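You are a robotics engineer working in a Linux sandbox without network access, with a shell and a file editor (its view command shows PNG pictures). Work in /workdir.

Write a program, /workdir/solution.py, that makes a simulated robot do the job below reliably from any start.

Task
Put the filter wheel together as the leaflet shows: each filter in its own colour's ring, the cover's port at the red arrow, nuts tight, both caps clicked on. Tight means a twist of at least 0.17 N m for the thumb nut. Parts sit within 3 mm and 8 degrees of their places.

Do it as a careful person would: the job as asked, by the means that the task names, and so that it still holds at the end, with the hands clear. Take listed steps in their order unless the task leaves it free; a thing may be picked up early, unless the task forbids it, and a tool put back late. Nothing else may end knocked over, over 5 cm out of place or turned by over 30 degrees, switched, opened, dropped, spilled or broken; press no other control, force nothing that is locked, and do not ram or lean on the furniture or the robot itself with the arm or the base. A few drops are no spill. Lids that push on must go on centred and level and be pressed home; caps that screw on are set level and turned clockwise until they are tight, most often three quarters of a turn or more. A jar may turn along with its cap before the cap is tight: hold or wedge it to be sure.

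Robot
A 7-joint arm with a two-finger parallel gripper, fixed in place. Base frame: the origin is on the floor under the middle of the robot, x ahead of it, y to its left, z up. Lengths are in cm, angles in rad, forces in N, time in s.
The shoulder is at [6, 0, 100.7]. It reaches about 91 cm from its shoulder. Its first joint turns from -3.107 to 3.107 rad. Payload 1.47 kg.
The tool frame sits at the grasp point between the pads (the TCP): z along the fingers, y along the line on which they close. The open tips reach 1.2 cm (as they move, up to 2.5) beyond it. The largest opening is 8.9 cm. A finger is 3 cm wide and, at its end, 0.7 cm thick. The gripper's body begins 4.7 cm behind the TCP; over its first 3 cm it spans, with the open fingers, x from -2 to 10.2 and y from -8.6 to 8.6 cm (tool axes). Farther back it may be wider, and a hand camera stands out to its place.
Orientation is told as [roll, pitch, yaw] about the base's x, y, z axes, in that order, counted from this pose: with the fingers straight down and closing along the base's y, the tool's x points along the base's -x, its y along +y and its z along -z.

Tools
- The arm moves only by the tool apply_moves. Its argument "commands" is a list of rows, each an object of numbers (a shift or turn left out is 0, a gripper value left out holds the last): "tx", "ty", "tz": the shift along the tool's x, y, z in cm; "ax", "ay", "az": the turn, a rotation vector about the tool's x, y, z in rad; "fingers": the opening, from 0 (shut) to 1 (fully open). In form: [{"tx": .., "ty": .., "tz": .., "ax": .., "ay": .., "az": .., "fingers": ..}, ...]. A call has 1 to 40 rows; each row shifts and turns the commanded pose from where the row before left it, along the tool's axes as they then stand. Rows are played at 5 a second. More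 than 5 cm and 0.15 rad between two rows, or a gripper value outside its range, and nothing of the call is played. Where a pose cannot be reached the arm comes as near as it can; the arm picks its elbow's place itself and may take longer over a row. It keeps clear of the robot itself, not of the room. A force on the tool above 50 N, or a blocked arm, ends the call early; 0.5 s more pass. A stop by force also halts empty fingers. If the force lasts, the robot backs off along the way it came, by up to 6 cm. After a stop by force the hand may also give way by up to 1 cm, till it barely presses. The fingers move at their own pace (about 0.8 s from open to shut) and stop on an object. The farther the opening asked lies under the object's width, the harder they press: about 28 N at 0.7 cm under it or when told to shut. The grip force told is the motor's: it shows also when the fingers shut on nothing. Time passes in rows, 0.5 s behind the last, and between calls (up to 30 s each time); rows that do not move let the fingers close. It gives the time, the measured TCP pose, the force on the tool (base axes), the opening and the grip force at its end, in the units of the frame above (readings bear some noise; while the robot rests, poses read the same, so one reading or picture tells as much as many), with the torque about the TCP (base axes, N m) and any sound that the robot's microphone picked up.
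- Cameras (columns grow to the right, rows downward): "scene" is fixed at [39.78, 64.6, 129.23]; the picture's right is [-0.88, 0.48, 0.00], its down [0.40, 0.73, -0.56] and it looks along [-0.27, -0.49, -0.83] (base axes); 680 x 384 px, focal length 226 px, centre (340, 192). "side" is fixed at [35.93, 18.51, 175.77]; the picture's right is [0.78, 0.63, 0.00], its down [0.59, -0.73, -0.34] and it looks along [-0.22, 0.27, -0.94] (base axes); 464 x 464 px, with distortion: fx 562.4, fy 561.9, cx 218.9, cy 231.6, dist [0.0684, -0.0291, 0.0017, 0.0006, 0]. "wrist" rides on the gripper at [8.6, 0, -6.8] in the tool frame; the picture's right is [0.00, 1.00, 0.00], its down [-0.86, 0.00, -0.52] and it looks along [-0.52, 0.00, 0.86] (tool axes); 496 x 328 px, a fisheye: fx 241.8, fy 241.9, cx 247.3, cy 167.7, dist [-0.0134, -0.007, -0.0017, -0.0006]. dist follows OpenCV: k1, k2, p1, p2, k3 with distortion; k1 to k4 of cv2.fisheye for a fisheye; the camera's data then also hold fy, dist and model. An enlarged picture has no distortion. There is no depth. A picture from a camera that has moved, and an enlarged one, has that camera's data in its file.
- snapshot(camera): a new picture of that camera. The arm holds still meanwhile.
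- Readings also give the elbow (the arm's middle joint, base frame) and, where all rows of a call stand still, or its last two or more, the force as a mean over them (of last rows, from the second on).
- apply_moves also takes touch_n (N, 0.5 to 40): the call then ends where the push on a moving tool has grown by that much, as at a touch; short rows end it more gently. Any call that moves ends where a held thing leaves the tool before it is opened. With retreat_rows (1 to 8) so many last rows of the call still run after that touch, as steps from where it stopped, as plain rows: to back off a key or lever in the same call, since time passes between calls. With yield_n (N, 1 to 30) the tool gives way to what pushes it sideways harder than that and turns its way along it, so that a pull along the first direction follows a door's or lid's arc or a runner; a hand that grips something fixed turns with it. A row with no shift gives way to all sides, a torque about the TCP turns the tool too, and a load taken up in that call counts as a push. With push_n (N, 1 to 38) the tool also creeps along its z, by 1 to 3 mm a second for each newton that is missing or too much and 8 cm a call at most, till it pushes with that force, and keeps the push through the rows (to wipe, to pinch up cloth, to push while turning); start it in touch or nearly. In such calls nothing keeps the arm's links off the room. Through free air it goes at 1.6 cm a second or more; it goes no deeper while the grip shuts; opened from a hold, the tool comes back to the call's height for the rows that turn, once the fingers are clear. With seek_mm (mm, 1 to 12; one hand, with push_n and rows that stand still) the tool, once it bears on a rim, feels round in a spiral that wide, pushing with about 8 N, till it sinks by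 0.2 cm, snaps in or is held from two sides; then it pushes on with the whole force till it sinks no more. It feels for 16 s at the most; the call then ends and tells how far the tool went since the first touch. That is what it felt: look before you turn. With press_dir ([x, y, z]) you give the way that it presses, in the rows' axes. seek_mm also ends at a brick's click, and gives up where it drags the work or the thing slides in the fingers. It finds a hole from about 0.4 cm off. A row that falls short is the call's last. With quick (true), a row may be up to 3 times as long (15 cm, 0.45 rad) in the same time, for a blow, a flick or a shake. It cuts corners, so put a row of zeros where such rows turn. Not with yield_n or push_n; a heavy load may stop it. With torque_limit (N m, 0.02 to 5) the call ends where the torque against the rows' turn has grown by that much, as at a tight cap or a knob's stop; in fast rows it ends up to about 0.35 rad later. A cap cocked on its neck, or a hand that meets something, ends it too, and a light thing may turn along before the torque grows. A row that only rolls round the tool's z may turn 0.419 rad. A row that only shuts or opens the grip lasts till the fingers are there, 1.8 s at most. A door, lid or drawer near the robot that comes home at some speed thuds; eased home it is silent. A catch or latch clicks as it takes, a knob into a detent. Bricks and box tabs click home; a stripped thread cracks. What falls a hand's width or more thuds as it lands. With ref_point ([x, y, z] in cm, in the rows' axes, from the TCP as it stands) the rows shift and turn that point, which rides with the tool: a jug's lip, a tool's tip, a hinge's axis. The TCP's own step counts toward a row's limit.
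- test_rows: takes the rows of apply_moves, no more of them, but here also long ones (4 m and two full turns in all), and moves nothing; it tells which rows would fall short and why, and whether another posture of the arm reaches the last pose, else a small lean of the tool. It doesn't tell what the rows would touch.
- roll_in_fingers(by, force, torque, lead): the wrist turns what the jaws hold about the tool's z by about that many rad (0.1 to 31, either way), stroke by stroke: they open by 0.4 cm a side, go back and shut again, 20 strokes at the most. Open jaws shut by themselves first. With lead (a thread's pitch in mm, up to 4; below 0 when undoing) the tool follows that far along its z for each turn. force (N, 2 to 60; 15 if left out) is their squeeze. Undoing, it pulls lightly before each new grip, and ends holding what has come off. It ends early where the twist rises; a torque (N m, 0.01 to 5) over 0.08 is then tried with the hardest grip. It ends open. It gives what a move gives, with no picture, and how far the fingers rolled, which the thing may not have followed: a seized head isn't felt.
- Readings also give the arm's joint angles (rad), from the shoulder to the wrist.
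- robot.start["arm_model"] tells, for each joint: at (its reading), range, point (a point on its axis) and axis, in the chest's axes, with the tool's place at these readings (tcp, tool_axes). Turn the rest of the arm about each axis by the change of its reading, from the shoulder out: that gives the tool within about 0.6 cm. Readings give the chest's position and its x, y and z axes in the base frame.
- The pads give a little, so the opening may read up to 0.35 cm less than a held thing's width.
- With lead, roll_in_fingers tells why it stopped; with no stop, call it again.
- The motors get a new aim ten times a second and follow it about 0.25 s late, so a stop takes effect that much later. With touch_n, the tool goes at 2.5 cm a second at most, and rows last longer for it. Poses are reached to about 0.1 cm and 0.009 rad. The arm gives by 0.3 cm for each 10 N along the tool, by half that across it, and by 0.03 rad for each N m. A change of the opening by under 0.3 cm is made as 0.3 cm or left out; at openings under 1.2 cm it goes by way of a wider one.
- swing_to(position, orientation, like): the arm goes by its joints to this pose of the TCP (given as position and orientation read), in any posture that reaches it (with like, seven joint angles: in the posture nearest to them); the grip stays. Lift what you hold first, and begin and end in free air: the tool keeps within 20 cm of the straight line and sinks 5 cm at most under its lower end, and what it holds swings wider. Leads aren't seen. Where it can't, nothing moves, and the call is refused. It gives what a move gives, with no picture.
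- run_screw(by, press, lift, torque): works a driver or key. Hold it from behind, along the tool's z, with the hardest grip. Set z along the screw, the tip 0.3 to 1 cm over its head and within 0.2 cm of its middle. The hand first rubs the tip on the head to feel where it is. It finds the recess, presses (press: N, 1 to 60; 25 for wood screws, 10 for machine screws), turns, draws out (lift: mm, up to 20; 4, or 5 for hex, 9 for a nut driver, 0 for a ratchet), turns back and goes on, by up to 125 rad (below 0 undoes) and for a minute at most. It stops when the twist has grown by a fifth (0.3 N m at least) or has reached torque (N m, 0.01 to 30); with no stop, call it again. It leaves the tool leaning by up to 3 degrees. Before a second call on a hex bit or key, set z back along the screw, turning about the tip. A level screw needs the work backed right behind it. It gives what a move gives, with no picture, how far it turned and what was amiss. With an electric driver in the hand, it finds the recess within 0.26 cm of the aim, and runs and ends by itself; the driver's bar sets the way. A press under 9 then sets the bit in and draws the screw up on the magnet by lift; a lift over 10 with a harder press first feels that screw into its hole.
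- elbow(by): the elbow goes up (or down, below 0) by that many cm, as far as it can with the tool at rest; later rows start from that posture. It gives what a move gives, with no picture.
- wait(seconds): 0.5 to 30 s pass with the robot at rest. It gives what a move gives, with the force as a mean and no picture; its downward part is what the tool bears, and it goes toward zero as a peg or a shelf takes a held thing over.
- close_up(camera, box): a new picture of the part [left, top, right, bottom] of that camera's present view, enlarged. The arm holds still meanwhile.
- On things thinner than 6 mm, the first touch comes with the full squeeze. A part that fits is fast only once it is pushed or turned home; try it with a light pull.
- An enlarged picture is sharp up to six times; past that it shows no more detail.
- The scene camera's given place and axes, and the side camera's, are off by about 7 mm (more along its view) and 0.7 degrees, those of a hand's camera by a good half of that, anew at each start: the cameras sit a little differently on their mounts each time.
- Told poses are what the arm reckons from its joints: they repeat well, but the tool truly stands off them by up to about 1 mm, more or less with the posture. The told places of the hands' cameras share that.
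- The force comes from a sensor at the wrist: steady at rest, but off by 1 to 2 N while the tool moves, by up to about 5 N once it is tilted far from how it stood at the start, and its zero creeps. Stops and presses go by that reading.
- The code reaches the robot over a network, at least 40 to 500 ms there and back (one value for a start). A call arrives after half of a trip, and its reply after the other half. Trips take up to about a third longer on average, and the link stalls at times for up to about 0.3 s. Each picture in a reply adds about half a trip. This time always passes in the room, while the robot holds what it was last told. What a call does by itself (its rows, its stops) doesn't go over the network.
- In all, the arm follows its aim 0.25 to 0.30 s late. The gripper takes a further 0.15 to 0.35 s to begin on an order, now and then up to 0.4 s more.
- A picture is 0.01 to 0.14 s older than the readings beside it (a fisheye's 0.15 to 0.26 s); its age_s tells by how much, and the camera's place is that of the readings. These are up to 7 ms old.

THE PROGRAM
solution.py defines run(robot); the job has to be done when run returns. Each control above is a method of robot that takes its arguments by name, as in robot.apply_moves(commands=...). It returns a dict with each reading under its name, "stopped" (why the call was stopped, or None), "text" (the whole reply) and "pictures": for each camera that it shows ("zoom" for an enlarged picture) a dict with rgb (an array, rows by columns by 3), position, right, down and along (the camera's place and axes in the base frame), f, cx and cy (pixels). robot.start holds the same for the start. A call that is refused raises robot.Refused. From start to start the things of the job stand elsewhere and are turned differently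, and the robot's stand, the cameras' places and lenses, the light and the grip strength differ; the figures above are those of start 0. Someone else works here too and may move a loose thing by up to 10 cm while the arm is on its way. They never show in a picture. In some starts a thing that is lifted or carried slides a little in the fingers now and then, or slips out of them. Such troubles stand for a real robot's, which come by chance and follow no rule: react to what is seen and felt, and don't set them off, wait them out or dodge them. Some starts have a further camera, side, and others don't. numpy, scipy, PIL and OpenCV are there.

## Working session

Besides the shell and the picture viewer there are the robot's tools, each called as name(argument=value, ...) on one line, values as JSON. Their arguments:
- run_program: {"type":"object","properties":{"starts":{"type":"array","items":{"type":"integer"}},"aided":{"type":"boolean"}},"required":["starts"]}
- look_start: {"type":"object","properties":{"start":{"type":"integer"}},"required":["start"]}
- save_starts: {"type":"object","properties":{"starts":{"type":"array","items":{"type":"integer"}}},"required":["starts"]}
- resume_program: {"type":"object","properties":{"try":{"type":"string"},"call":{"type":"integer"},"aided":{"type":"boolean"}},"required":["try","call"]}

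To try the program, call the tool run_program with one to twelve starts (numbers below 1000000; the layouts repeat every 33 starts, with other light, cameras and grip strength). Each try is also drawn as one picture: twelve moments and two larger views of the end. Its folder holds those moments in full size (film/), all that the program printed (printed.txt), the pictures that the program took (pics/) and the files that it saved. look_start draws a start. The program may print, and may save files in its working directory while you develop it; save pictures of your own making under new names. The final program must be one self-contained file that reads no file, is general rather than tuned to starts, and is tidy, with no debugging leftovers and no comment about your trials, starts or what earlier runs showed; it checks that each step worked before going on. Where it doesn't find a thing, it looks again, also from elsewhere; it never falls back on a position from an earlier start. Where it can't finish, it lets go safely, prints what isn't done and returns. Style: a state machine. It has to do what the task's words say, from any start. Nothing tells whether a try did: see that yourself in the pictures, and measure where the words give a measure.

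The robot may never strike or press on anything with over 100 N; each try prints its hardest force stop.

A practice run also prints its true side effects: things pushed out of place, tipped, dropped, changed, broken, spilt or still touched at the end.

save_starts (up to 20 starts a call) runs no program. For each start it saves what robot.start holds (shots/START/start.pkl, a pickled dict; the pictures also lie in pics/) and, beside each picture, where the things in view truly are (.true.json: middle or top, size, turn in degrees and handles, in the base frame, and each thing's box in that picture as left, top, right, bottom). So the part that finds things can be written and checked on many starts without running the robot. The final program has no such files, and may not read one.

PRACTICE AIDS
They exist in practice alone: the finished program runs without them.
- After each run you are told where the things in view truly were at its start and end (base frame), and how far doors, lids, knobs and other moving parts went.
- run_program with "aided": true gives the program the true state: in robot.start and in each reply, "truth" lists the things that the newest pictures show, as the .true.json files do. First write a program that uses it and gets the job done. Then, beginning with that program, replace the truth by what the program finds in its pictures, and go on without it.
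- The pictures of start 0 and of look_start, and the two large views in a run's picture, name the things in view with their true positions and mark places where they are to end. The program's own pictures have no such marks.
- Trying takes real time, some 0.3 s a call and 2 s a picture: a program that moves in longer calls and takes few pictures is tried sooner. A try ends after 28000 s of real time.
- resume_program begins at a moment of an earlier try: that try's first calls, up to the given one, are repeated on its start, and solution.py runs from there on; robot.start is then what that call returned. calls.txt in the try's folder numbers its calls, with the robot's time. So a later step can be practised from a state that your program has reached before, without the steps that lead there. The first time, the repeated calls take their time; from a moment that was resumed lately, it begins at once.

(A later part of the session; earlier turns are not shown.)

```bash
cd /workdir; cat src/30_vision.py
```

```text
# -------------------------------------------------------------------- vision

SHARED_ERROR = 0.25  # neighbouring edge points err alike, so each counts only this much
EDGE_BIAS = 0.008  # cm; light and blur make a part look so much larger or smaller, and so nearer or farther


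def camera_pose(picture):
    u, _, vt = np.linalg.svd(np.array([picture["right"], picture["down"], picture["along"]], float).T)
    return Pose(picture["position"], u @ vt)


def to_pixels(lens, rays):
    """Directions in a camera's frame as pixels, for a pinhole or a fisheye."""
    off_axis = np.maximum(np.hypot(rays[..., 0], rays[..., 1]), 1e-9)
    if lens.get("model") == "fisheye":
        angle = np.arctan2(off_axis, rays[..., 2])
        spread = angle * np.polyval([*lens["dist"][::-1], 1], np.minimum(angle, 1.5) ** 2) / off_axis
    else:
        spread = 1 / np.maximum(rays[..., 2], 1e-3)
    return rays[..., :2] * spread[..., None] * [lens["f"], lens.get("fy", lens["f"])] + [lens["cx"], lens["cy"]]


def to_rays(lens, pixels):
    flat = (pixels - [lens["cx"], lens["cy"]]) / [lens["f"], lens.get("fy", lens["f"])]
    if lens.get("model") != "fisheye":
        return unit(np.c_[flat, np.ones(len(flat))])
    angle = bent = np.linalg.norm(flat, axis=1)
    for _ in range(4):
        angle = bent / np.polyval([*lens["dist"][::-1], 1], angle ** 2)
    return np.c_[unit(flat) * np.sin(angle)[:, None], np.cos(angle)]


class View:
    """A picture of the hand's camera, the tool's pose at that moment, and what is known to block the sight."""

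    def __init__(self, picture, tool, mount, blockers):
        self.lens, self.tool, self.mount, self.blockers = picture, tool, mount, blockers
        self.image = cv2.GaussianBlur(picture["rgb"].astype(np.float32), (0, 0), 1.0)
        self.size = np.array(self.image.shape[1::-1])

    @property
    def camera(self):
        return self.tool @ self.mount

    def behind(self, blockers):
        """The same view, with more things in the way."""
        view = copy.copy(self)
        view.blockers = self.blockers + list(blockers)
        return view

    def pixels(self, points):
        return to_pixels(self.lens, self.camera.inv(points))

    def sees(self, points):
        pixels = self.pixels(points)
        seen = ((pixels > 3) & (pixels < self.size - 4)).all(1) & (unit(self.camera.inv(points))[:, 2] > 0.55)
        for shape, pose in self.blockers:
            seen &= ~shape.hides(pose.inv(points), pose.inv(self.camera.p), 0.05)
        return seen

    def sample(self, pixels):
        grid = pixels.astype(np.float32)
        return cv2.remap(self.image, grid[..., 0], grid[..., 1], cv2.INTER_CUBIC, borderMode=cv2.BORDER_REPLICATE)

    def colours(self, points):
        """The colours of those points that are in sight."""
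        points = points[self.sees(points)]
        return self.sample(self.pixels(points[None]))[0] if len(points) else np.zeros((0, 3))

    def match(self, shape, pose, reach):
        """Seeks the shape's edges within `reach` cm of where `pose` puts them.

        Gives the points that were matched (part's frame), for each the normal of the plane through the camera
        and the edge found (camera's frame), their weights, and how many points were in sight.
        """
        rows = shape.edges(pose.inv(self.camera.p))
        own, tangents, chamfers, _ = rows[self.sees(pose(rows[:, 0]))].transpose(1, 0, 2)
        if len(own) < 3:
            return np.zeros((0, 3)), np.zeros((0, 3)), np.zeros(0), 0
        pixels = self.pixels(pose(own))
        along = unit(self.pixels(pose(own + 0.01 * tangents)) - pixels)
        across = along[:, ::-1] * [-1, 1]
        grain = np.median(np.linalg.norm(pose(own) - self.camera.p, axis=1)) / self.lens["f"]
        span = int(np.clip(reach / grain, 3, 40))
        steps = np.arange(-span - 1.5, span + 1.6, 0.5)
        lines = pixels[:, None] + steps[:, None] * across[:, None]
        profile = sum(self.sample(lines + side * along[:, None]) for side in (-2, 0, 2)) / 3
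        slope = np.linalg.norm(profile[:, 4:] - profile[:, :-4], axis=2) / 2
        before, here, after, steps = slope[:, :-2], slope[:, 1:-1], slope[:, 2:], steps[3:-3]
        merit = np.sqrt(here) * np.exp(-0.5 * (steps / (0.8 * span)) ** 2) * ((here >= before) & (here > after))
        best = np.arange(len(own)), merit.argmax(1)
        shift = 0.25 * (before[best] - after[best]) / np.minimum(before[best] - 2 * here[best] + after[best], -1e-6)
        found = pixels + (steps[best[1]] + np.clip(shift, -0.5, 0.5))[:, None] * across
        normals = unit(np.cross(to_rays(self.lens, found), to_rays(self.lens, found + along)))
        off = [np.abs(self.misses(points, normals, pose)[0]) for points in (own, own + chamfers)]
        own = own + chamfers * (off[1] < off[0])[:, None]
        good = (merit[best] > 0) & (here[best] > 1.2)
        weights = here[best] ** 2 / (here[best] ** 2 + 6) / np.hypot(0.008, 0.3 * grain) ** 2
        return own[good], normals[good], weights[good], len(own)

    def misses(self, own, normals, pose):
        """How far each matched point lies off its edge (cm), and the direction in which that is measured."""
        normals = normals @ self.camera.R.T
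        return ((pose(own) - self.camera.p) * normals).sum(1), normals

    def plan(self, centre, span, grain):
        """The picture laid onto the level plane through `centre`, `span` cm each way, and where that is in sight."""
        steps = np.arange(-round(span / grain), round(span / grain) + 1) * grain
        points = centre + np.stack([*np.meshgrid(steps, steps), np.zeros((len(steps),) * 2)], -1)
        shrink = grain * self.lens["f"] / np.linalg.norm(centre - self.camera.p)
        image = cv2.GaussianBlur(self.image, (0, 0), 0.5 * shrink) if shrink > 2 else self.image
        pixels = self.pixels(points).astype(np.float32)
        flat = cv2.remap(image, pixels[..., 0], pixels[..., 1], cv2.INTER_LINEAR, borderMode=cv2.BORDER_REPLICATE)
        coarse = points[::2, ::2]
        seen = self.sees(coarse.reshape(-1, 3)).reshape(coarse.shape[:2]).repeat(2, 0).repeat(2, 1)
        return flat, seen[:len(steps), :len(steps)]

    def edge_plan(self, centre, span, grain):
        """The plan's edge directions as two maps: the cosine and the sine of the doubled angle."""
        flat, seen = self.plan(centre, span, grain)
        dx, dy = (cv2.Sobel(flat, cv2.CV_32F, *order, scale=1 / 8) for order in ((1, 0), (0, 1)))
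        xx, yy, xy = (dx * dx).sum(2), (dy * dy).sum(2), (dx * dy).sum(2)
        gain = seen / (xx + yy + (0.04 * flat.mean(2) + 1) ** 2)
        return np.dstack([(yy - xx) * gain, -2 * xy * gain]).astype(np.float32)


class Fit:
    """A fitted pose with its `count` edge points in sight, of which those that were matched lie off by `misses`.

    `support` is the share of them that the pictures bear out; `score` also weighs how closely they do.
    """

    def __init__(self, pose, misses, count):
        self.pose, self.count = pose, count
        self.support = np.sum(np.abs(misses) < 1) / max(count, 20)
        self.score = np.sum(np.exp(-2 * np.square(misses))) / max(count, 20)


def fit(views, shape, pose, slack, reaches=(0.3, 0.2, 0.12, 0.07, 0.05), prior=None, frame=np.eye(3)):
    """Moves a shape onto the edges in the views.

    `slack` tells how far it may stray from `prior` (or the first pose): three shifts and three turns in `frame`.
    """
    prior = prior or pose
    axes = np.kron(np.eye(2), frame)
    stiffness = axes @ np.diag(1 / np.square(np.maximum(slack, 1e-5))) @ axes.T
    for reach in reaches:
        matches = [(view, *view.match(shape, pose, reach)) for view in views]
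        for _ in range(4):
            normal = stiffness.copy()
            push = stiffness @ np.r_[prior.p - pose.p, turn_of(prior.R @ pose.R.T)]
            for view, own, normals, weights, _ in matches:
                miss, direction = view.misses(own, normals, pose)
                weights = SHARED_ERROR * weights / (1 + miss ** 2 / ((0.25 * reach) ** 2 + 1 / weights))
                slopes = np.c_[direction, np.cross(own @ pose.R.T, direction)]
                weighted = slopes.T * weights
                if len(own) > 1:
                    outward = (own - own.mean(0)) @ pose.R.T / np.linalg.norm(own.std(0))
                    swell = EDGE_BIAS * (direction * outward).sum(1)
                    weighted -= np.outer(weighted @ swell, weights * swell) / (1 + weights @ swell ** 2)
                normal += weighted @ slopes
                push -= weighted @ miss
            step = np.linalg.solve(normal, push)
            pose = Pose(pose.p + step[:3], turn(step[3:]) @ pose.R)
    misses, count = [], 0
    for view in views:
        own, normals, _, seen = view.match(shape, pose, 0.15)
        grain = np.linalg.norm(pose.p - view.camera.p) / view.lens["f"]
        misses.extend(view.misses(own, normals, pose)[0] / max(0.035, 0.9 * grain))
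        count += seen
    return Fit(pose, misses, count)


def best_fit(views, shape, starts, slack, **options):
    return max((fit(views, shape, start, slack, **options) for start in starts), key=lambda result: result.score)


def fit_any_way_up(views, kind, middle):
    """Fits a small part round about `middle`, whether it stands, lies or leans; more edges borne out count for more."""
    def merit(result):
        return result.score * result.count ** 0.5

    twelfths, rise = heading(np.r_[SIXTHS, RING_ANGLES]), 0.5 * (len(views) > 1)
    shifts = [0 * UP, *0.55 * twelfths[:6]]
    starts = [*itertools.product([*shifts, *0.3 * twelfths[6:], *0.85 * twelfths[6:]], [0 * UP, np.pi * twelfths[0]]),
              *itertools.product(shifts, [*np.pi / 2 * twelfths, *0.4 * twelfths[:6], *0.8 * twelfths[6:]])]
    rough = [fit(views, kind.shape, Pose(middle + shift, turn(tip)) @ Pose(-kind.middle),
                 (0.5, 0.5, rise, 0, 0, 0.2), (0.35, 0.2, 0.12)) for shift, tip in starts]
    return max((fit(views, kind.shape, result.pose @ end, [0.3] * 3 + [0.1] * 3, (0.15, 0.1, 0.07, 0.05))
                for result in sorted(rough, key=merit)[-10:] for end in (Pose(), kind.end_for_end)), key=merit)


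def peaks(scores, centre, grain, most):
    """The best places in a stack of score maps around `centre`, as (score, place, index of the map)."""
    best, which = np.max(scores, 0), np.argmax(scores, 0)
    found = []
    for _ in range(most):
        row, column = np.unravel_index(best.argmax(), best.shape)
        offset = np.array([column - best.shape[1] // 2, row - best.shape[0] // 2, 0]) * grain
        found.append((float(best[row, column]), centre + offset, which[row, column]))
        cv2.circle(best, (int(column), int(row)), int(1.8 / grain), -9.0, -1)
    return found


def locate(view, shapes, centre, span, grain, most=1):
    """Searches `span` cm around `centre` for the level edges of any of the shapes; gives peaks."""
    edges = [shape.rows[~shape.rows[:, 3].any(1), :2] for shape in shapes]
    half = int(max(np.abs(rows[:, 0, :2]).max() for rows in edges) / grain) + 2
    heights = np.concatenate(edges)[:, 0, 2]
    bands = [np.round(rows[:, 0, 2] - heights.min()) for rows in edges]
    planes = {band: heights[np.concatenate(bands) == band].mean() for band in np.unique(np.concatenate(bands))}
    plans = {band: view.edge_plan(centre + z * UP, span + half * grain, grain) for band, z in planes.items()}
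    scores = []
    for rows, levels in zip(edges, bands):
        column, row = (np.round(rows[:, 0, :2] / grain).astype(int) + half).T
        angles = 2 * np.arctan2(rows[:, 1, 1], rows[:, 1, 0])
        scores.append(0)
        for band in np.unique(levels):
            stencil = np.zeros((2 * half + 1, 2 * half + 1, 2), np.float32)
            np.add.at(stencil, (row, column), heading(angles)[:, :2] * (levels == band)[:, None] / len(rows))
            scores[-1] += cv2.matchTemplate(plans[band], stencil, cv2.TM_CCORR)
    return peaks(scores, centre, grain, most)


def tint(colours):
    """Colours without their brightness: the direction tells the hue and the length the saturation."""
    red, green, blue = np.moveaxis(np.asarray(colours, float), -1, 0)
    return np.stack([red - (green + blue) / 2, 0.87 * (green - blue)], -1) / (np.max(colours, -1)[..., None] + 8)


def own_tint(colours):
    """The tint of a painted face, taken from the spots that glare has washed out least."""
    tints = tint(colours)
    strength = np.linalg.norm(tints, axis=1)
    return np.median(tints[strength >= np.median(strength)], axis=0)


def tint_of(views, kind, pose):
    """The tint of a small part, from the faces of it that look towards the camera."""
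    out = heading(np.linspace(0, 2 * np.pi, 60))
    ends = 0.91 * kind.radius * out
    points = pose(np.r_[ends + kind.core[0], ends + kind.height * UP, kind.radius * out + kind.middle])
    normals = np.r_[0 * out - UP, 0 * out + UP, out] @ pose.R.T
    facing = [(unit(view.camera.p - points) * normals).sum(1) for view in views]
    colours = np.concatenate([view.colours(points[cos > 0.85 * cos.max()]) for view, cos in zip(views, facing)])
    return own_tint(colours) if len(colours) > 10 else None


def locate_colour(view, colour, radius, centre, span, most):
    """Searches `span` cm around `centre` for spots of that tint and radius which stand out; gives peaks."""
    grain = 0.2
    flat, seen = view.plan(centre, span, grain)
    around = cv2.medianBlur(flat.astype(np.uint8), 2 * int(2.5 * radius / grain) + 1)
    stands_out = np.minimum(np.linalg.norm(flat - around, axis=2) / (0.4 * around.mean(2) + 5), 1)
    alike = seen * stands_out * np.exp(-np.sum((tint(flat) - colour) ** 2, 2) / 0.1)
    spot, surround = (cv2.GaussianBlur(alike, (0, 0), size * radius / grain) for size in (0.6, 1.6))
    return peaks([spot - surround], centre, grain, most)


def locate_leaflet(views, centre, bench_tint, paper_tint):
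    """Seeks the leaflet's foot: bare bench before it and beside its ends, paper behind it. Gives (score, pose)."""
    grain, half, span = 0.5, 54, 55
    contrast, bare = np.linalg.norm(paper_tint - bench_tint), []
    for view in views:
        flat, seen = view.plan(centre, span + half * grain, grain)
        to_paper, to_bench = (np.linalg.norm(tint(flat) - other, axis=2) for other in (paper_tint, bench_tint))
        bare.append(np.where(seen, np.clip(2 * (to_paper - to_bench) / contrast, -1, 1), -9))
    bare = np.max(bare, 0)
    bare = np.where(bare < -1, 0, bare).astype(np.float32)
    steps = np.arange(-half, half + 1) * grain
    cells = np.stack([*np.meshgrid(steps, steps), np.zeros((len(steps),) * 2)], -1)
    yaws, scores = np.radians(np.arange(0, 360, 2)), []
    for yaw in yaws:
        x, y, _ = np.moveaxis(upright((0, 0, 0), -yaw)(cells), -1, 0)
        beyond = np.abs(x) - Tent.HALF_WIDTH
        before, behind = (beyond < 0) & (y < 0) & (y > -3), (beyond < 0) & (y > 0) & (y < 3)
        beside = (beyond > 0) & (beyond < 3) & (np.abs(y - 1) < 1)
        stencil = before / before.sum() - behind / behind.sum() + 0.6 * beside / beside.sum()
        scores.append(cv2.matchTemplate(bare, stencil.astype(np.float32), cv2.TM_CCORR))
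    score, place, index = peaks(scores, centre, grain, 1)[0]
    return score, upright(place, yaws[index]) @ Pose((0, Tent.HALF_DEPTH, 0))


def calibrate_on_fingers(view, opening):
    """Shifts the camera's mount (in place) so that the fingers stand where the view shows them."""
    view.blockers, mount = [], view.mount
    shifts = itertools.product((-0.5, 0, 0.5), (-0.5, 0, 0.5), (-1, 0, 1))
    best = best_fit([view], finger_edges(opening), [view.tool @ Pose(mount.R @ shift) for shift in shifts],
                    (0.8, 0.8, 0.8, 0, 0, 0), reaches=(0.4, 0.25, 0.12, 0.05), prior=view.tool)
    if best.support > 0.7:
        mount.p = mount.p - view.tool.inv(best.pose.p)
    return best.support > 0.7


def calibrate_on_part(views, shape, poses):
    """Corrects the camera's mount (in place) from views of one resting part and its pose in each; gives the part's fit.

    The wrist turns between the views, which shows its axis. The fingertips' height is kept as it was found before.
    """
    mount, pose = views[0].mount, poses[0]
    first, tips = Pose(mount.p, mount.R), 1.5 * UP
    slack = np.r_[50, 50, 50, 0.004, 0.004, 5, 0.05, 0.05, 0.002, [0.01] * 3]
    arm_error = np.diag(1 / np.square([0.01] * 3 + [0.0004] * 3))
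    for reach in (0.1, 0.07, 0.05):
        matches = [view.match(shape, start, reach) for view, start in zip(views, poses)]
        for _ in range(4):
            change = mount @ first.inv
            normal = np.diag(1 / slack ** 2)
            push = normal @ np.r_[0, 0, 0, np.cross(pose.R[:, 2], UP), tips - change(tips), -turn_of(change.R)]
            for view, start, (own, normals, weights, _) in zip(views, poses, matches):
                weights = weights / (1 + view.misses(own, normals, start)[0] ** 2 * weights) * SHARED_ERROR
                miss, direction = view.misses(own, normals, pose)
                camera = np.c_[direction @ view.tool.R, np.cross(pose(own) - view.tool(tips), direction) @ view.tool.R]
                slopes = np.c_[direction, np.cross(own @ pose.R.T, direction), -camera]
                weighted = camera.T * weights
                shared = np.diag(weights) - weighted.T @ np.linalg.solve(weighted @ camera + arm_error, weighted)
                normal += slopes.T @ shared @ slopes
                push -= slopes.T @ shared @ miss
            step = np.linalg.solve(normal, push)
            pose = Pose(pose.p + step[:3], turn(step[3:6]) @ pose.R)
            before = [view.camera for view in views]
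            mount.p, mount.R = tips + step[6:9] + turn(step[9:]) @ (mount.p - tips), turn(step[9:]) @ mount.R
            poses = [view.camera @ old.inv @ start for view, old, start in zip(views, before, poses)]
        poses = [fit([view], shape, start, [1] * 3 + [0.05] * 3, (reach,)).pose for view, start in zip(views, poses)]
    return fit(views, shape, pose, (1, 1, 1, 0.004, 0.004, 0.1), (0.07,))
```

```bash
cd /workdir; cat src/40_arm.py
```

```text
# ----------------------------------------------------------------------- arm

class Trouble(Exception):
    """A step did not work out."""


class Arm:
    """Moves the tool between poses in the base frame, and keeps the arm's last reading."""

    FULL_OPENING = 8.9
    SWIVEL = 0.5  # keeps the elbow away from the robot's mast
    SCATTER = 0.12  # cm; a miss this small is mostly chance, so only a third of it is made good

    def __init__(self, robot):
        self.robot, self.reading, self.model = robot, robot.start, robot.start["arm_model"]
        self.chest = Pose(robot.start["chest position"], np.array(robot.start["chest axes"]).T)
        self.shoulder = self.chest(self.model["point"][1])
        self.aim = self.tool

    @property
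    def tool(self):
        return Pose(self.reading["position"],
                    Rotation.from_euler("xyz", self.reading["orientation"]).as_matrix() @ FINGERS_DOWN)

    @property
    def opening(self):
        return self.reading["grip_width"]

    @property
    def force(self):
        return np.array(self.reading.get("mean force", self.reading["wrist_force"]))

    @property
    def joints(self):
        return np.array(self.reading["joint angles"])

    @property
    def drawn_in(self):
        """The present aim, brought near enough for the arm to rise from there."""
        return Pose(self.within(self.aim.p, 60.0), self.aim.R)

    def bearing(self, point):
        return np.arctan2(point[1] - self.shoulder[1], point[0] - self.shoulder[0])

    def reach(self, point):
        return np.linalg.norm((point - self.shoulder)[:2])

    def point(self, reach, bearing, z):
        return np.r_[self.shoulder[:2], z] + reach * heading(bearing)

    def within(self, point, reach):
        return self.point(min(self.reach(point), reach), self.bearing(point), point[2])

    def forward(self, joints):
        """The tool's pose, and the elbow's swivel: how far it hangs to the right of the line to the wrist."""
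        link, points = self.chest, []
        for point, axis, angle in zip(self.model["point"], self.model["axis"], joints - self.model["at"]):
            points.append(link(point))
            spin = turn(angle * unit(np.array(axis)))
            link = link @ Pose(point - spin @ point, spin)
        right = unit(np.cross(points[5] - points[1], UP))
        above = np.cross(right, unit(points[5] - points[1]))
        elbow = points[3] - points[1]
        tool = link @ Pose(self.model["tcp"], np.array(self.model["tool_axes"]).T)
        return tool, np.arctan2(elbow @ right, elbow @ above)

    def posture(self, pose, swivel):
        """Joint angles for a pose with the elbow at that swivel; the last one may lie beyond its range."""
        def error(joints):
            tool, now = self.forward(joints)
            return np.r_[(pose.p - tool.p) / 30, turn_of(pose.R @ tool.R.T), swivel - now]

        bearing = self.bearing(pose.p)
        joints = np.array([bearing - 0.5, 0.3, 0.6, 2.0, -0.2, 1.1, wrap(bearing - hand_yaw(pose) - np.pi)])
        for _ in range(25):
            miss = error(joints)
            if np.abs(miss).max() < 2e-3:
                break
            slopes = np.array([(miss - error(joints + 1e-4 * axis)) / 1e-4 for axis in np.eye(7)]).T
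            joints = joints + np.clip(np.linalg.solve(slopes.T @ slopes + 1e-3 * np.eye(7), slopes.T @ miss), -0.3, 0.3)
        return joints

    def roll_free_yaw(self, point):
        """The hand's yaw at which the last joint stands in the middle of its range, with the tool at `point`."""
        yaw = self.bearing(point) - np.pi
        return yaw + self.posture(hand_down(self.within(point, 65.0), yaw), self.SWIVEL / 2)[6]

    def between(self, start, end, twist, step, spin):
        """Poses from start to end on an arc round the shoulder, with the hand turning by `twist` about the vertical."""
        lean = turn_of(turn(-twist * UP) @ end.R @ start.R.T)
        first, last = (np.array([self.reach(pose.p), self.bearing(pose.p), pose.p[2]]) for pose in (start, end))
        length = np.linalg.norm((last - first) * [1, max(first[0], last[0]), 1])
        count = int(max(1, np.ceil(length / step), np.ceil((abs(twist) + np.linalg.norm(lean)) / spin)))
        return [Pose(self.point(*first + t * (last - first)), turn(t * twist * UP) @ turn(t * lean) @ start.R)
                for t in np.arange(1, count + 1) / count]

    def path(self, targets, step=4.0, spin=0.14, start=None):
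        """Poses through the targets; the hand turns the way round that its last joint allows."""
        poses, last, roll = [], self.tool, self.joints[6]
        for target in [start or self.aim, *targets]:
            twist = wrap(hand_yaw(target) - hand_yaw(last))
            roll += self.bearing(target.p) - self.bearing(last.p) - twist
            if abs(twist) > 0.3:
                twist, roll = twist + roll - wrap(roll), wrap(roll)
            poses += self.between(last, target, twist, step, spin) if poses else [target]
            last = target
        return poses

    @staticmethod
    def rows(poses):
        steps = [a.inv @ b for a, b in zip(poses, poses[1:])]
        return [dict(zip(("tx", "ty", "tz", "ax", "ay", "az"), map(float, [*s.p, *turn_of(s.R)]))) for s in steps]

    def can_reach(self, *targets):
        poses = self.path(targets, step=15.0, spin=0.8)
        return "would fall short" not in self.robot.test_rows(commands=self.rows(poses[:41]))

    def note(self, reading, poses=()):
        """Keeps a reading, and the pose that the arm is now told to hold; True if it went through all the poses."""
        self.reading = reading
        complete = bool(poses) and not reading["stopped"] and "out of reach" not in reading["text"]
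        self.aim = poses[-1] if complete else self.tool
        if poses and "on the row's line" in reading["text"]:
            self.aim.R = min(poses, key=lambda pose: np.linalg.norm(pose.p - self.aim.p)).R
        return complete

    def move(self, *targets, opening=None, step=4.0, still=0, **options):
        """Goes through the targets; False if a touch, a force or the arm's reach ended that early."""
        poses = self.path(targets, step)
        poses += [poses[-1]] * still
        for first in range(0, len(poses) - 1, 40):
            rows = self.rows(poses[first:first + 41])
            if opening is not None:
                rows[0]["fingers"] = float(opening / self.FULL_OPENING)
            if not self.note(self.robot.apply_moves(commands=rows, **options), poses[first:first + 41]):
                return False
        return True

    def go(self, *targets, within=0.16, **options):
        """A move through free air that ends at rest, `within` cm of the last target by the arm's own reading."""
        for _ in range(4):
            if not self.move(*targets, still=3, **options):
                raise Trouble("the arm did not get there: " + str(self.reading["stopped"] or "out of reach"))
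            off = self.tool.p - self.aim.p
            askew = np.linalg.norm(turn_of(self.aim.R.T @ self.tool.R)) > 0.012
            chance = unit(off) * min(np.linalg.norm(off), self.SCATTER) * 2 / 3
            self.aim, targets = Pose(self.tool.p - chance, self.tool.R if askew else self.aim.R), targets[-1:]
            if np.linalg.norm(off[:2]) < within and abs(off[2]) < 0.16 and not askew:
                break

    def set_fingers(self, opening):
        rows = [{"fingers": float(opening / self.FULL_OPENING)}, {"tz": 0.0}]
        self.note(self.robot.apply_moves(commands=rows), [self.aim])

    def mind_elbow(self):
        """Raises an elbow that has sunk towards the robot's mast."""
        if self.forward(self.joints)[1] < -0.2:
            self.note(self.robot.elbow(by=15.0), [self.aim])

    def swing(self, pose):
        """Goes by the joints into the working posture; False if there is no way."""
        orientation = Rotation.from_matrix(pose.R @ FINGERS_DOWN).as_euler("xyz").tolist()
        like = np.clip(self.posture(pose, self.SWIVEL), *np.array(self.model["range"]).T).tolist()
        try:
            reading = self.robot.swing_to(position=pose.p.tolist(), orientation=orientation, like=like)
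        except self.robot.Refused:
            return False
        return self.note(reading, [pose])


class Camera:
    """Takes views with the hand's camera."""

    def __init__(self, arm):
        self.arm, self.lens = arm, arm.robot.start["pictures"]["wrist"]
        self.told = arm.tool.inv @ camera_pose(self.lens)
        self.mount = Pose(self.told.p, self.told.R)

    def _view(self, picture):
        tool = Pose(self.arm.tool.p, camera_pose(picture).R @ self.told.R.T)
        return View(picture, tool, self.mount, [(hand_shape(self.arm.opening), tool)])

    def wide(self):
        return self._view(self.arm.robot.snapshot(camera="wrist")["pictures"]["wrist"])

    def close(self, points):
        """An enlarged view that holds those points, as far as they lie in the camera's sight."""
        size = np.array(self.lens["rgb"].shape[1::-1])
        rays = (self.arm.tool @ self.mount).inv(points)
        pixels = np.clip(to_pixels(self.lens, rays), size / 2 - [190, size[1] / 2], size / 2 + [190, size[1] / 2])
        middle, half = (pixels.max(0) + pixels.min(0)) / 2, np.maximum(np.ptp(pixels, axis=0) / 2 + 4, 35)
        box = np.r_[np.maximum(middle - half, 0), np.minimum(middle + half, size)]
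        return self._view(self.arm.robot.close_up(camera="wrist", box=[int(v) for v in box])["pictures"]["zoom"])

    def looking_down(self, eye, yaw):
        """The tool's pose at which the camera looks straight down from `eye`."""
        axes = turn(yaw * UP) @ np.array([[0.0, 1, 0], [1, 0, 0], [0, 0, -1]])
        return Pose(eye, axes) @ self.mount.inv
```

```bash
cd /workdir; cat src/50_bench.py
```

```text
# --------------------------------------------------------------------- bench

class Part:
    """A part of the kit, where it last rested, and whether it is taken to be there still."""

    def __init__(self, kind, pose, colour=None):
        self.kind, self.pose, self.colour = kind, pose, colour
        self.there, self.mounted = True, False

    @property
    def tipped(self):
        return self.pose.tilt > 0.15


class Bench:
    """What is known of the bench: its height, the parts, the leaflet, and the spots where things have stood."""

    def __init__(self):
        self.height, self.leaflet, self.parts, self.spots = None, None, [], []

    def all(self, kind):
        return [part for part in self.parts if part.kind is kind]

    def the(self, kind):
        return self.all(kind)[0]

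    @property
    def known(self):
        return [part for part in self.parts if (self.the(BASE) if part.mounted else part).there]

    @property
    def mounted(self):
        return [part for part in self.parts if part.mounted]

    @property
    def large(self):
        return [part for part in self.parts if not part.kind.is_round]

    @property
    def incomplete(self):
        """Whether some of the small parts have never been seen."""
        return any(len(self.all(kind)) < KIT[kind] for kind in SMALL)

    def lacks(self, kind):
        return sum(part.there for part in self.all(kind)) < KIT[kind]

    def obstacles(self, *without):
        things = [(part.kind.shape, part.pose) for part in self.known if part not in without]
        return things + ([(LEAFLET, self.leaflet)] if self.leaflet else [])

    def clearance(self, points, *without):
        """For each point, how far it is from the nearest thing."""
        room = np.full(points.shape[:-1], np.inf)
        for shape, pose in self.obstacles(*without):
            room = np.minimum(room, shape.distance(pose.inv(points)))
        return room

    @property
    def top(self):
        """The height of the highest part."""
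        return max([self.height + STUD_TOP] + [part.pose.p[2] + part.kind.height for part in self.parts])

    def assembly(self):
        """The base with all that is mounted on it, as it shows from above."""
        base = self.the(BASE).pose
        shape = sum((part.kind.shape.at(base.inv @ part.pose) for part in self.mounted), BASE.shape + Shape())
        shape.rows = shape.rows[~shape.hides(shape.points, 100 * UP, -0.03)]
        return shape

    def note(self, kind, pose, colour=None):
        """Keeps a part that was seen: a new one, or one that was missing. Filters are told apart by their colours."""
        def unlikeness(part):
            return 0.1 * part.there + (np.linalg.norm(part.colour - colour) if kind is FILTER else 0)

        loose = [part for part in self.all(kind) if not part.mounted]
        if len(self.all(kind)) < KIT[kind]:
            self.parts.append(Part(kind, pose, colour))
            self.spots.append(pose.p)
        elif loose and not min(loose, key=unlikeness).there:
            self.move(min(loose, key=unlikeness), pose)

    def move(self, part, pose):
        """Sets a part's pose; what is mounted goes along with the base."""
        for other in self.mounted if part.kind is BASE else ():
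            other.pose = pose @ part.pose.inv @ other.pose
        part.pose, part.there = pose, True

    def shift_assembly(self, by):
        self.move(self.the(BASE), self.the(BASE).pose.shifted(by))


class Scout:
    """Finds things with the hand's camera, and takes the hand across the bench without touching them."""

    LOOKOUT_RISE = 17.0  # of the camera, above the shoulder
    CIRCLE_HEIGHT = 1.3  # at which the tops of the small parts are sought
    FARTHEST = 86.0  # from the shoulder, for a part that the hand can still take
    HEADROOM = 2.5  # above the highest part, for the empty hand
    CARRY_HEIGHT, CARRY_MARGIN = 2.0, 1.2  # of a load, above the bench and from other things

    def __init__(self, arm, camera, bench):
        self.arm, self.camera, self.bench = arm, camera, bench
        self.first_bearing = arm.bearing(arm.tool.p)

    # ---- moving about

    def cruise_height(self, load=None):
        """The tool's height at which the fingers, or the points of its load, pass over every part."""
        hang = 2.5 if load is None else max(2.5, load[:, 2].max())
        return self.bench.top + self.HEADROOM + hang

    def detour(self, start, goal, outline):
        """Waypoints from start to goal that keep `outline` (tool's frame) off the leaflet."""
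        if self.bench.leaflet is None:
            return [start, goal]
        arm = self.arm
        inner = arm.point(42.0, (arm.bearing(start.p) + arm.bearing(goal.p)) / 2, max(start.p[2], goal.p[2]))
        ways = [[], [Pose(start.p, goal.R)], [Pose(goal.p, start.R)], [Pose(inner, start.R), Pose(inner, goal.R)]]

        def room(poses):
            return LEAFLET.distance(self.bench.leaflet.inv(np.concatenate([pose(outline) for pose in poses]))).min()

        enough = min(3.0, room([start, goal]) - 0.1)
        return [start, *max(ways, key=lambda way: min(enough, room(arm.path([*way, goal], 5.0, 0.3, start)))), goal]

    def route(self, goal, load=None, start=None):
        """Waypoints to `goal`: up, across, and no further down than the cruise height."""
        ends = (pose.at_height(max(pose.p[2], self.cruise_height(load))) for pose in (start or self.arm.aim, goal))
        return self.detour(*ends, hand_outline(6.0) if load is None else np.r_[hand_outline(6.0), load])

    def low_route(self, goal, load):
        """Waypoints that carry a load close above the bench, rising only over what is in the way."""
        outline, start = np.r_[hand_outline(self.arm.opening), load], self.arm.aim
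        floor = self.bench.height + self.CARRY_HEIGHT - (load @ start.R.T)[:, 2].min()
        heights = np.arange(floor, self.cruise_height(load), 0.5)
        first, *others = self.detour(start.at_height(floor), goal.at_height(floor), outline)
        poses, needs = self.arm.path(others, 2.0, start=first), []
        for pose in poses:
            points = pose.at_height(0)(outline[(outline @ pose.R.T)[:, 2] < 8]) + heights[:, None, None] * UP
            needs.append(np.max(heights[self.bench.clearance(points).min(1) < self.CARRY_MARGIN] + 0.5, initial=floor))
        needs[0], needs[-1] = max(needs[0], start.p[2]), max(needs[-1], goal.p[2])
        hill = np.minimum(np.maximum.accumulate(needs), np.maximum.accumulate(needs[::-1])[::-1])
        index = np.arange(len(poses))
        ramps = (hill - 3.0 * np.maximum(np.abs(index[:, None] - index) - 1, 0)).max(1)
        return [pose.at_height(z) for pose, z in zip(poses, ramps)]

    def travel(self, goal, load=None, opening=None):
        self.arm.go(*self.route(goal, load), opening=opening)

    def take_posture(self):
        """High above the bench, swings the elbow to where it has room for all that follows."""
        arm, height = self.arm, self.arm.shoulder[2] + 6
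        bearing = np.clip(arm.bearing(arm.tool.p), 0.0, 1.3)
        stage = hand_down(arm.point(46.0, bearing, height), bearing - np.pi)
        arm.move(arm.drawn_in, arm.drawn_in.at_height(max(height, arm.aim.p[2])), stage)
        arm.swing(stage)

    def hover(self, point, height, yaws=(0.0,)):
        """Stands the tool over a point, at the first of the yaws (from the roll-free one) that can be reached."""
        point = self.arm.within(point + height * UP, 64.0)
        for attempt in range(2):
            for yaw in yaws:
                goal = hand_down(point, self.arm.roll_free_yaw(point) + yaw)
                if self.arm.can_reach(*self.route(goal)):
                    return self.travel(goal)
            if not attempt:
                self.take_posture()
        raise Trouble("the arm cannot get over that place")

    # ---- looking at one thing

    def fit_part(self, view, part, starts, slack, **options):
        return best_fit([view.behind(self.bench.obstacles(part))], part.kind.shape, starts, slack, **options)

    def confirm(self, part, near=False):
        """Takes a close look at where a part should rest and corrects its pose; False if it is not there.

        The arm's reckoning of height drifts across the bench, which only a look from `near` can mend.
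        """
        pose, spin = part.pose, 0 if part.kind.is_round and not part.tipped else 0.05
        view = self.camera.close(pose(part.kind.outline))
        ray = view.camera.p - pose(part.kind.middle)
        ray = ray / ray[2]
        rises, give = (np.linspace(-0.4, 0.4, 9), 0.04) if near else ((0.0,), 0.3)
        for spread, enough in (((0.0,), 0.85), ((-0.4, 0.0, 0.4), 0.62)):
            starts = [pose.shifted([x, y, 0] + rise * ray) for x in spread for y in spread for rise in rises]
            result = self.fit_part(view, part, starts, (1, 1, give, 0, 0, spin), reaches=(0.35, 0.2, 0.12, 0.08, 0.05))
            if result.support > enough:
                self.bench.move(part, result.pose if near else result.pose.shifted((pose.p - result.pose.p)[2] * ray))
                return True
        part.there = False
        return False

    # ---- searching

    def find_height(self, view):
        """Seeks the disc at all distances from the camera, which gives the bench's height."""
        rings = Shape()
        rings.rows = DISC.shape.rows[DISC.shape.points[:, 2] == DISC_TOP]
        yaws = np.radians(np.arange(0, 60, 10))
        shapes = [rings.at(upright((0, 0, 0), yaw)) for yaw in yaws]
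        score, place, index = max((locate(view, shapes, view.camera.p - drop * UP, 0.7 * drop, 0.007 * drop)[0]
                                   for drop in 28 * 1.06 ** np.arange(15)), key=lambda peak: peak[0])
        if score > 0.45:
            pose = fit([view], DISC.shape, upright(place, yaws[index]), (2, 2, 3, 0, 0, 0.2), (0.6, 0.4, 0.3, 0.2)).pose
            result = fit([self.camera.close(pose(DISC.outline))], DISC.shape, pose, (1, 1, 1, 0, 0, 0.1))
            if result.support > 0.65:
                self.bench.height = result.pose.p[2]
                self.bench.note(DISC, result.pose)

    def find_large(self, view, kind):
        """Seeks the base, the disc or the cover; the disc's yaw comes out only to a sixth of a turn."""
        shape, yaws = kind.shape, np.radians(np.arange(0, 60 if kind is DISC else 360, 6))
        if kind is BASE and self.bench.all(BASE):
            shape, yaws = self.bench.assembly(), self.bench.the(BASE).pose.yaw + np.radians(np.arange(-78, 80, 6))
        shapes = [shape.at(upright((0, 0, 0), yaw)) for yaw in yaws]
        centre = np.r_[view.camera.p[:2], self.bench.height]
        for score, place, index in locate(view, shapes, centre, 0.75 * (view.camera.p[2] - centre[2]), 0.4, 3):
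            rough = fit([view], shape, upright(place, yaws[index]), (1, 1, 0.2, 0, 0, 0.1), (0.8, 0.5, 0.3, 0.2))
            if score > 0.3 and rough.support > 0.4 and rough.count > 0.4 * len(shape.points):
                result = fit([self.camera.close(rough.pose(kind.outline))], shape, rough.pose, (1, 1, 0.2, 0, 0, 0.1))
                if result.support > 0.65:
                    return self.bench.note(kind, result.pose.at_height(centre[2]))

    def identify(self, place):
        """Takes a close look at a circle, the top or the foot of something, and keeps that if it is a small part."""
        view = self.camera.close(place + 3 * DUST_CAP.outline).behind(self.bench.obstacles())
        away = (place - view.camera.p) * [1, 1, 0] * self.CIRCLE_HEIGHT / (view.camera.p - place)[2]
        starts = [Pose(place + share * away + [x, y, 0])
                  for share in (0, 0.5, 1) for x, y in ((0, 0), (0.3, 0), (-0.3, 0), (0, 0.3), (0, -0.3))]
        fits = {kind: best_fit([view], kind.shape, starts, (1, 1, 0.05, 0, 0, 0), reaches=(0.3, 0.2, 0.1))
                for kind in SMALL}
        kind = max(fits, key=lambda kind: fits[kind].support * fits[kind].count ** 0.25)
        pose = fits[kind].pose.at_height(place[2])
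        if fits[kind].support > 0.7 and view.sees(pose(kind.outline * [1, 1, 0] + kind.height * UP)).mean() > 0.8:
            self.keep([view], kind, pose)

    def keep(self, views, kind, pose):
        colour = tint_of(views, kind, pose)
        if colour is not None:
            self.bench.note(kind, pose, colour)

    def circles(self, view, kinds):
        """The free places on the bench where the view shows a circle as large as one of those kinds."""
        shapes = [Shape().rim(kind.radius, self.CIRCLE_HEIGHT, count=40) for kind in kinds]
        centre = np.r_[view.camera.p[:2], self.bench.height]
        drop = view.camera.p[2] - centre[2]
        for score, place, _ in locate(view.behind(self.bench.obstacles()), shapes, centre, 0.75 * drop, drop / 260, 24):
            if score > 0.5 and self.bench.clearance(place + 0.5 * UP) > 0.5:
                yield place

    def colour_spots(self, view, part):
        """Where the view shows a spot of the part's colour, on the bench or on one of the large parts."""
        bench, eye = self.bench, view.camera.p
        centre = np.r_[eye[:2], bench.height]
        for score, place, _ in locate_colour(view, part.colour, part.kind.radius, centre, 0.8 * (eye - centre)[2], 6):
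            sight = np.linspace(eye, place, 300)
            hit = sight[np.argmax((bench.clearance(sight) < 0) | (sight[:, 2] < bench.height + 0.01))]
            if score > 0.08 and bench.clearance(hit, *bench.large) > 0.2:
                yield hit + 0.9 * (eye - hit) / (eye - hit)[2]

    def find_stray(self, view, part):
        """Seeks a small part that has left its place, however it lies and whatever it lies on."""
        standing = (place + part.kind.middle for place in itertools.islice(self.circles(view, [part.kind]), 3))
        for middle in itertools.chain(standing, self.colour_spots(view, part)):
            if self.arm.reach(middle) < self.FARTHEST:
                self.examine(part.kind, middle)
            if part.there:
                return

    def examine(self, kind, middle):
        """Looks closely at what may be a part of that kind, and then from two sides, and keeps it if it is one."""
        def look():
            return self.camera.close(middle + Box([-1] * 3, [1] * 3).outline() * (kind.radius + 0.8))

        result, views = fit_any_way_up([look().behind(self.bench.obstacles())], kind, middle), []
        if result.support < 0.55:
            return
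        middle = result.pose(kind.middle)
        for yaw in (0.9, -0.9):
            self.hover(middle, 0.0, (yaw, 0.0))
            views.append(look().behind(self.bench.obstacles()))
        result = fit_any_way_up(views, kind, middle)
        pose, middle = result.pose, result.pose(kind.middle)
        if kind is FILTER and pose.tilt > np.pi / 2:  # its two ends are alike
            pose = pose @ kind.end_for_end
        if result.support > 0.72 and result.count > 80 and self.bench.clearance(middle, *self.bench.large) > 0.3:
            self.keep(views, kind, pose if pose.tilt > 0.15 else Pose(middle - kind.middle))

    def find_leaflet(self, views):
        base, ring = self.bench.the(BASE).pose, heading(np.linspace(0, 2 * np.pi, 60))
        paper = np.concatenate([view.colours(base(7 * ring + BASE_TOP * UP)) for view in views])
        views = [view.behind(self.bench.obstacles()) for view in views]
        bench = np.concatenate([view.colours(base(14 * ring)) for view in views])
        score, pose = locate_leaflet(views, base.p, *(np.median(tint(colours), 0) for colours in (bench, paper)))
        if score > 1.95:
            result = fit(views, LEAFLET, pose, (1, 1, 0, 0, 0, 0.03), (0.8, 0.6, 0.4, 0.3))
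            self.bench.leaflet = result.pose if result.support > 0.5 else None

    def take_stock(self, views):
        """Seeks whatever the kit still lacks in the last of the wide views, taken from where the hand stands."""
        for kind in (BASE, DISC, COVER):
            if self.bench.lacks(kind):
                self.find_large(views[-1].behind(self.bench.obstacles()), kind)
        if self.bench.leaflet is None and not self.bench.lacks(BASE):
            self.find_leaflet(views)
        if self.bench.incomplete:
            for place in self.circles(views[-1], SMALL):
                if self.bench.incomplete:
                    self.identify(place)
        for part in self.bench.parts:
            if part.kind.is_round and not part.there:
                self.find_stray(views[-1], part)

    def survey(self):
        """Looks the bench over from high up, working outwards from what is known, until nothing is missing."""
        bench, arm, views = self.bench, self.arm, []
        for sweep, reach in enumerate((52.0, 59.0, 42.0)):
            bearings = self.first_bearing + np.radians(np.arange(-150, 151, 30) + 10 * sweep)
            left = list(bearings[np.abs(bearings) < 2.1])
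            while left and (any(map(bench.lacks, KIT)) or (bench.leaflet is None and len(views) < 6)):
                seen = [arm.bearing(spot) for spot in bench.spots]
                bearing = left.pop(int(np.argmin(np.abs(np.array(left) - np.mean(seen or [self.first_bearing])))))
                if len(seen) > 8 and np.abs(np.array(seen) - bearing).min() > 0.7:
                    continue
                eye = arm.point(reach, bearing, arm.shoulder[2] + self.LOOKOUT_RISE)
                lookout = self.camera.looking_down(eye, bearing - np.pi / 2)
                way = arm.drawn_in.at_height(max(arm.aim.p[2], lookout.p[2] - 4)), lookout
                if not arm.can_reach(*way):
                    continue
                arm.go(*way)
                views.append(self.camera.wide())
                if bench.height is None:
                    self.find_height(views[-1])
                    if bench.height is None:
                        continue
                    left = [other for other in bearings if other != bearing and abs(other) < 2.1]
                self.take_stock(views)
        return not any(map(bench.lacks, KIT))

    def seek_near(self, place):
        """Seeks what is missing around a place, from three sides, and then all over the bench."""
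        for yaw in (0.0, 1.6, -1.6):
            self.hover(np.r_[place[:2], self.bench.height], 26.0, (yaw, 0.0))
            self.take_stock([self.camera.wide()])
            if not any(map(self.bench.lacks, KIT)):
                return True
        return self.survey()
```

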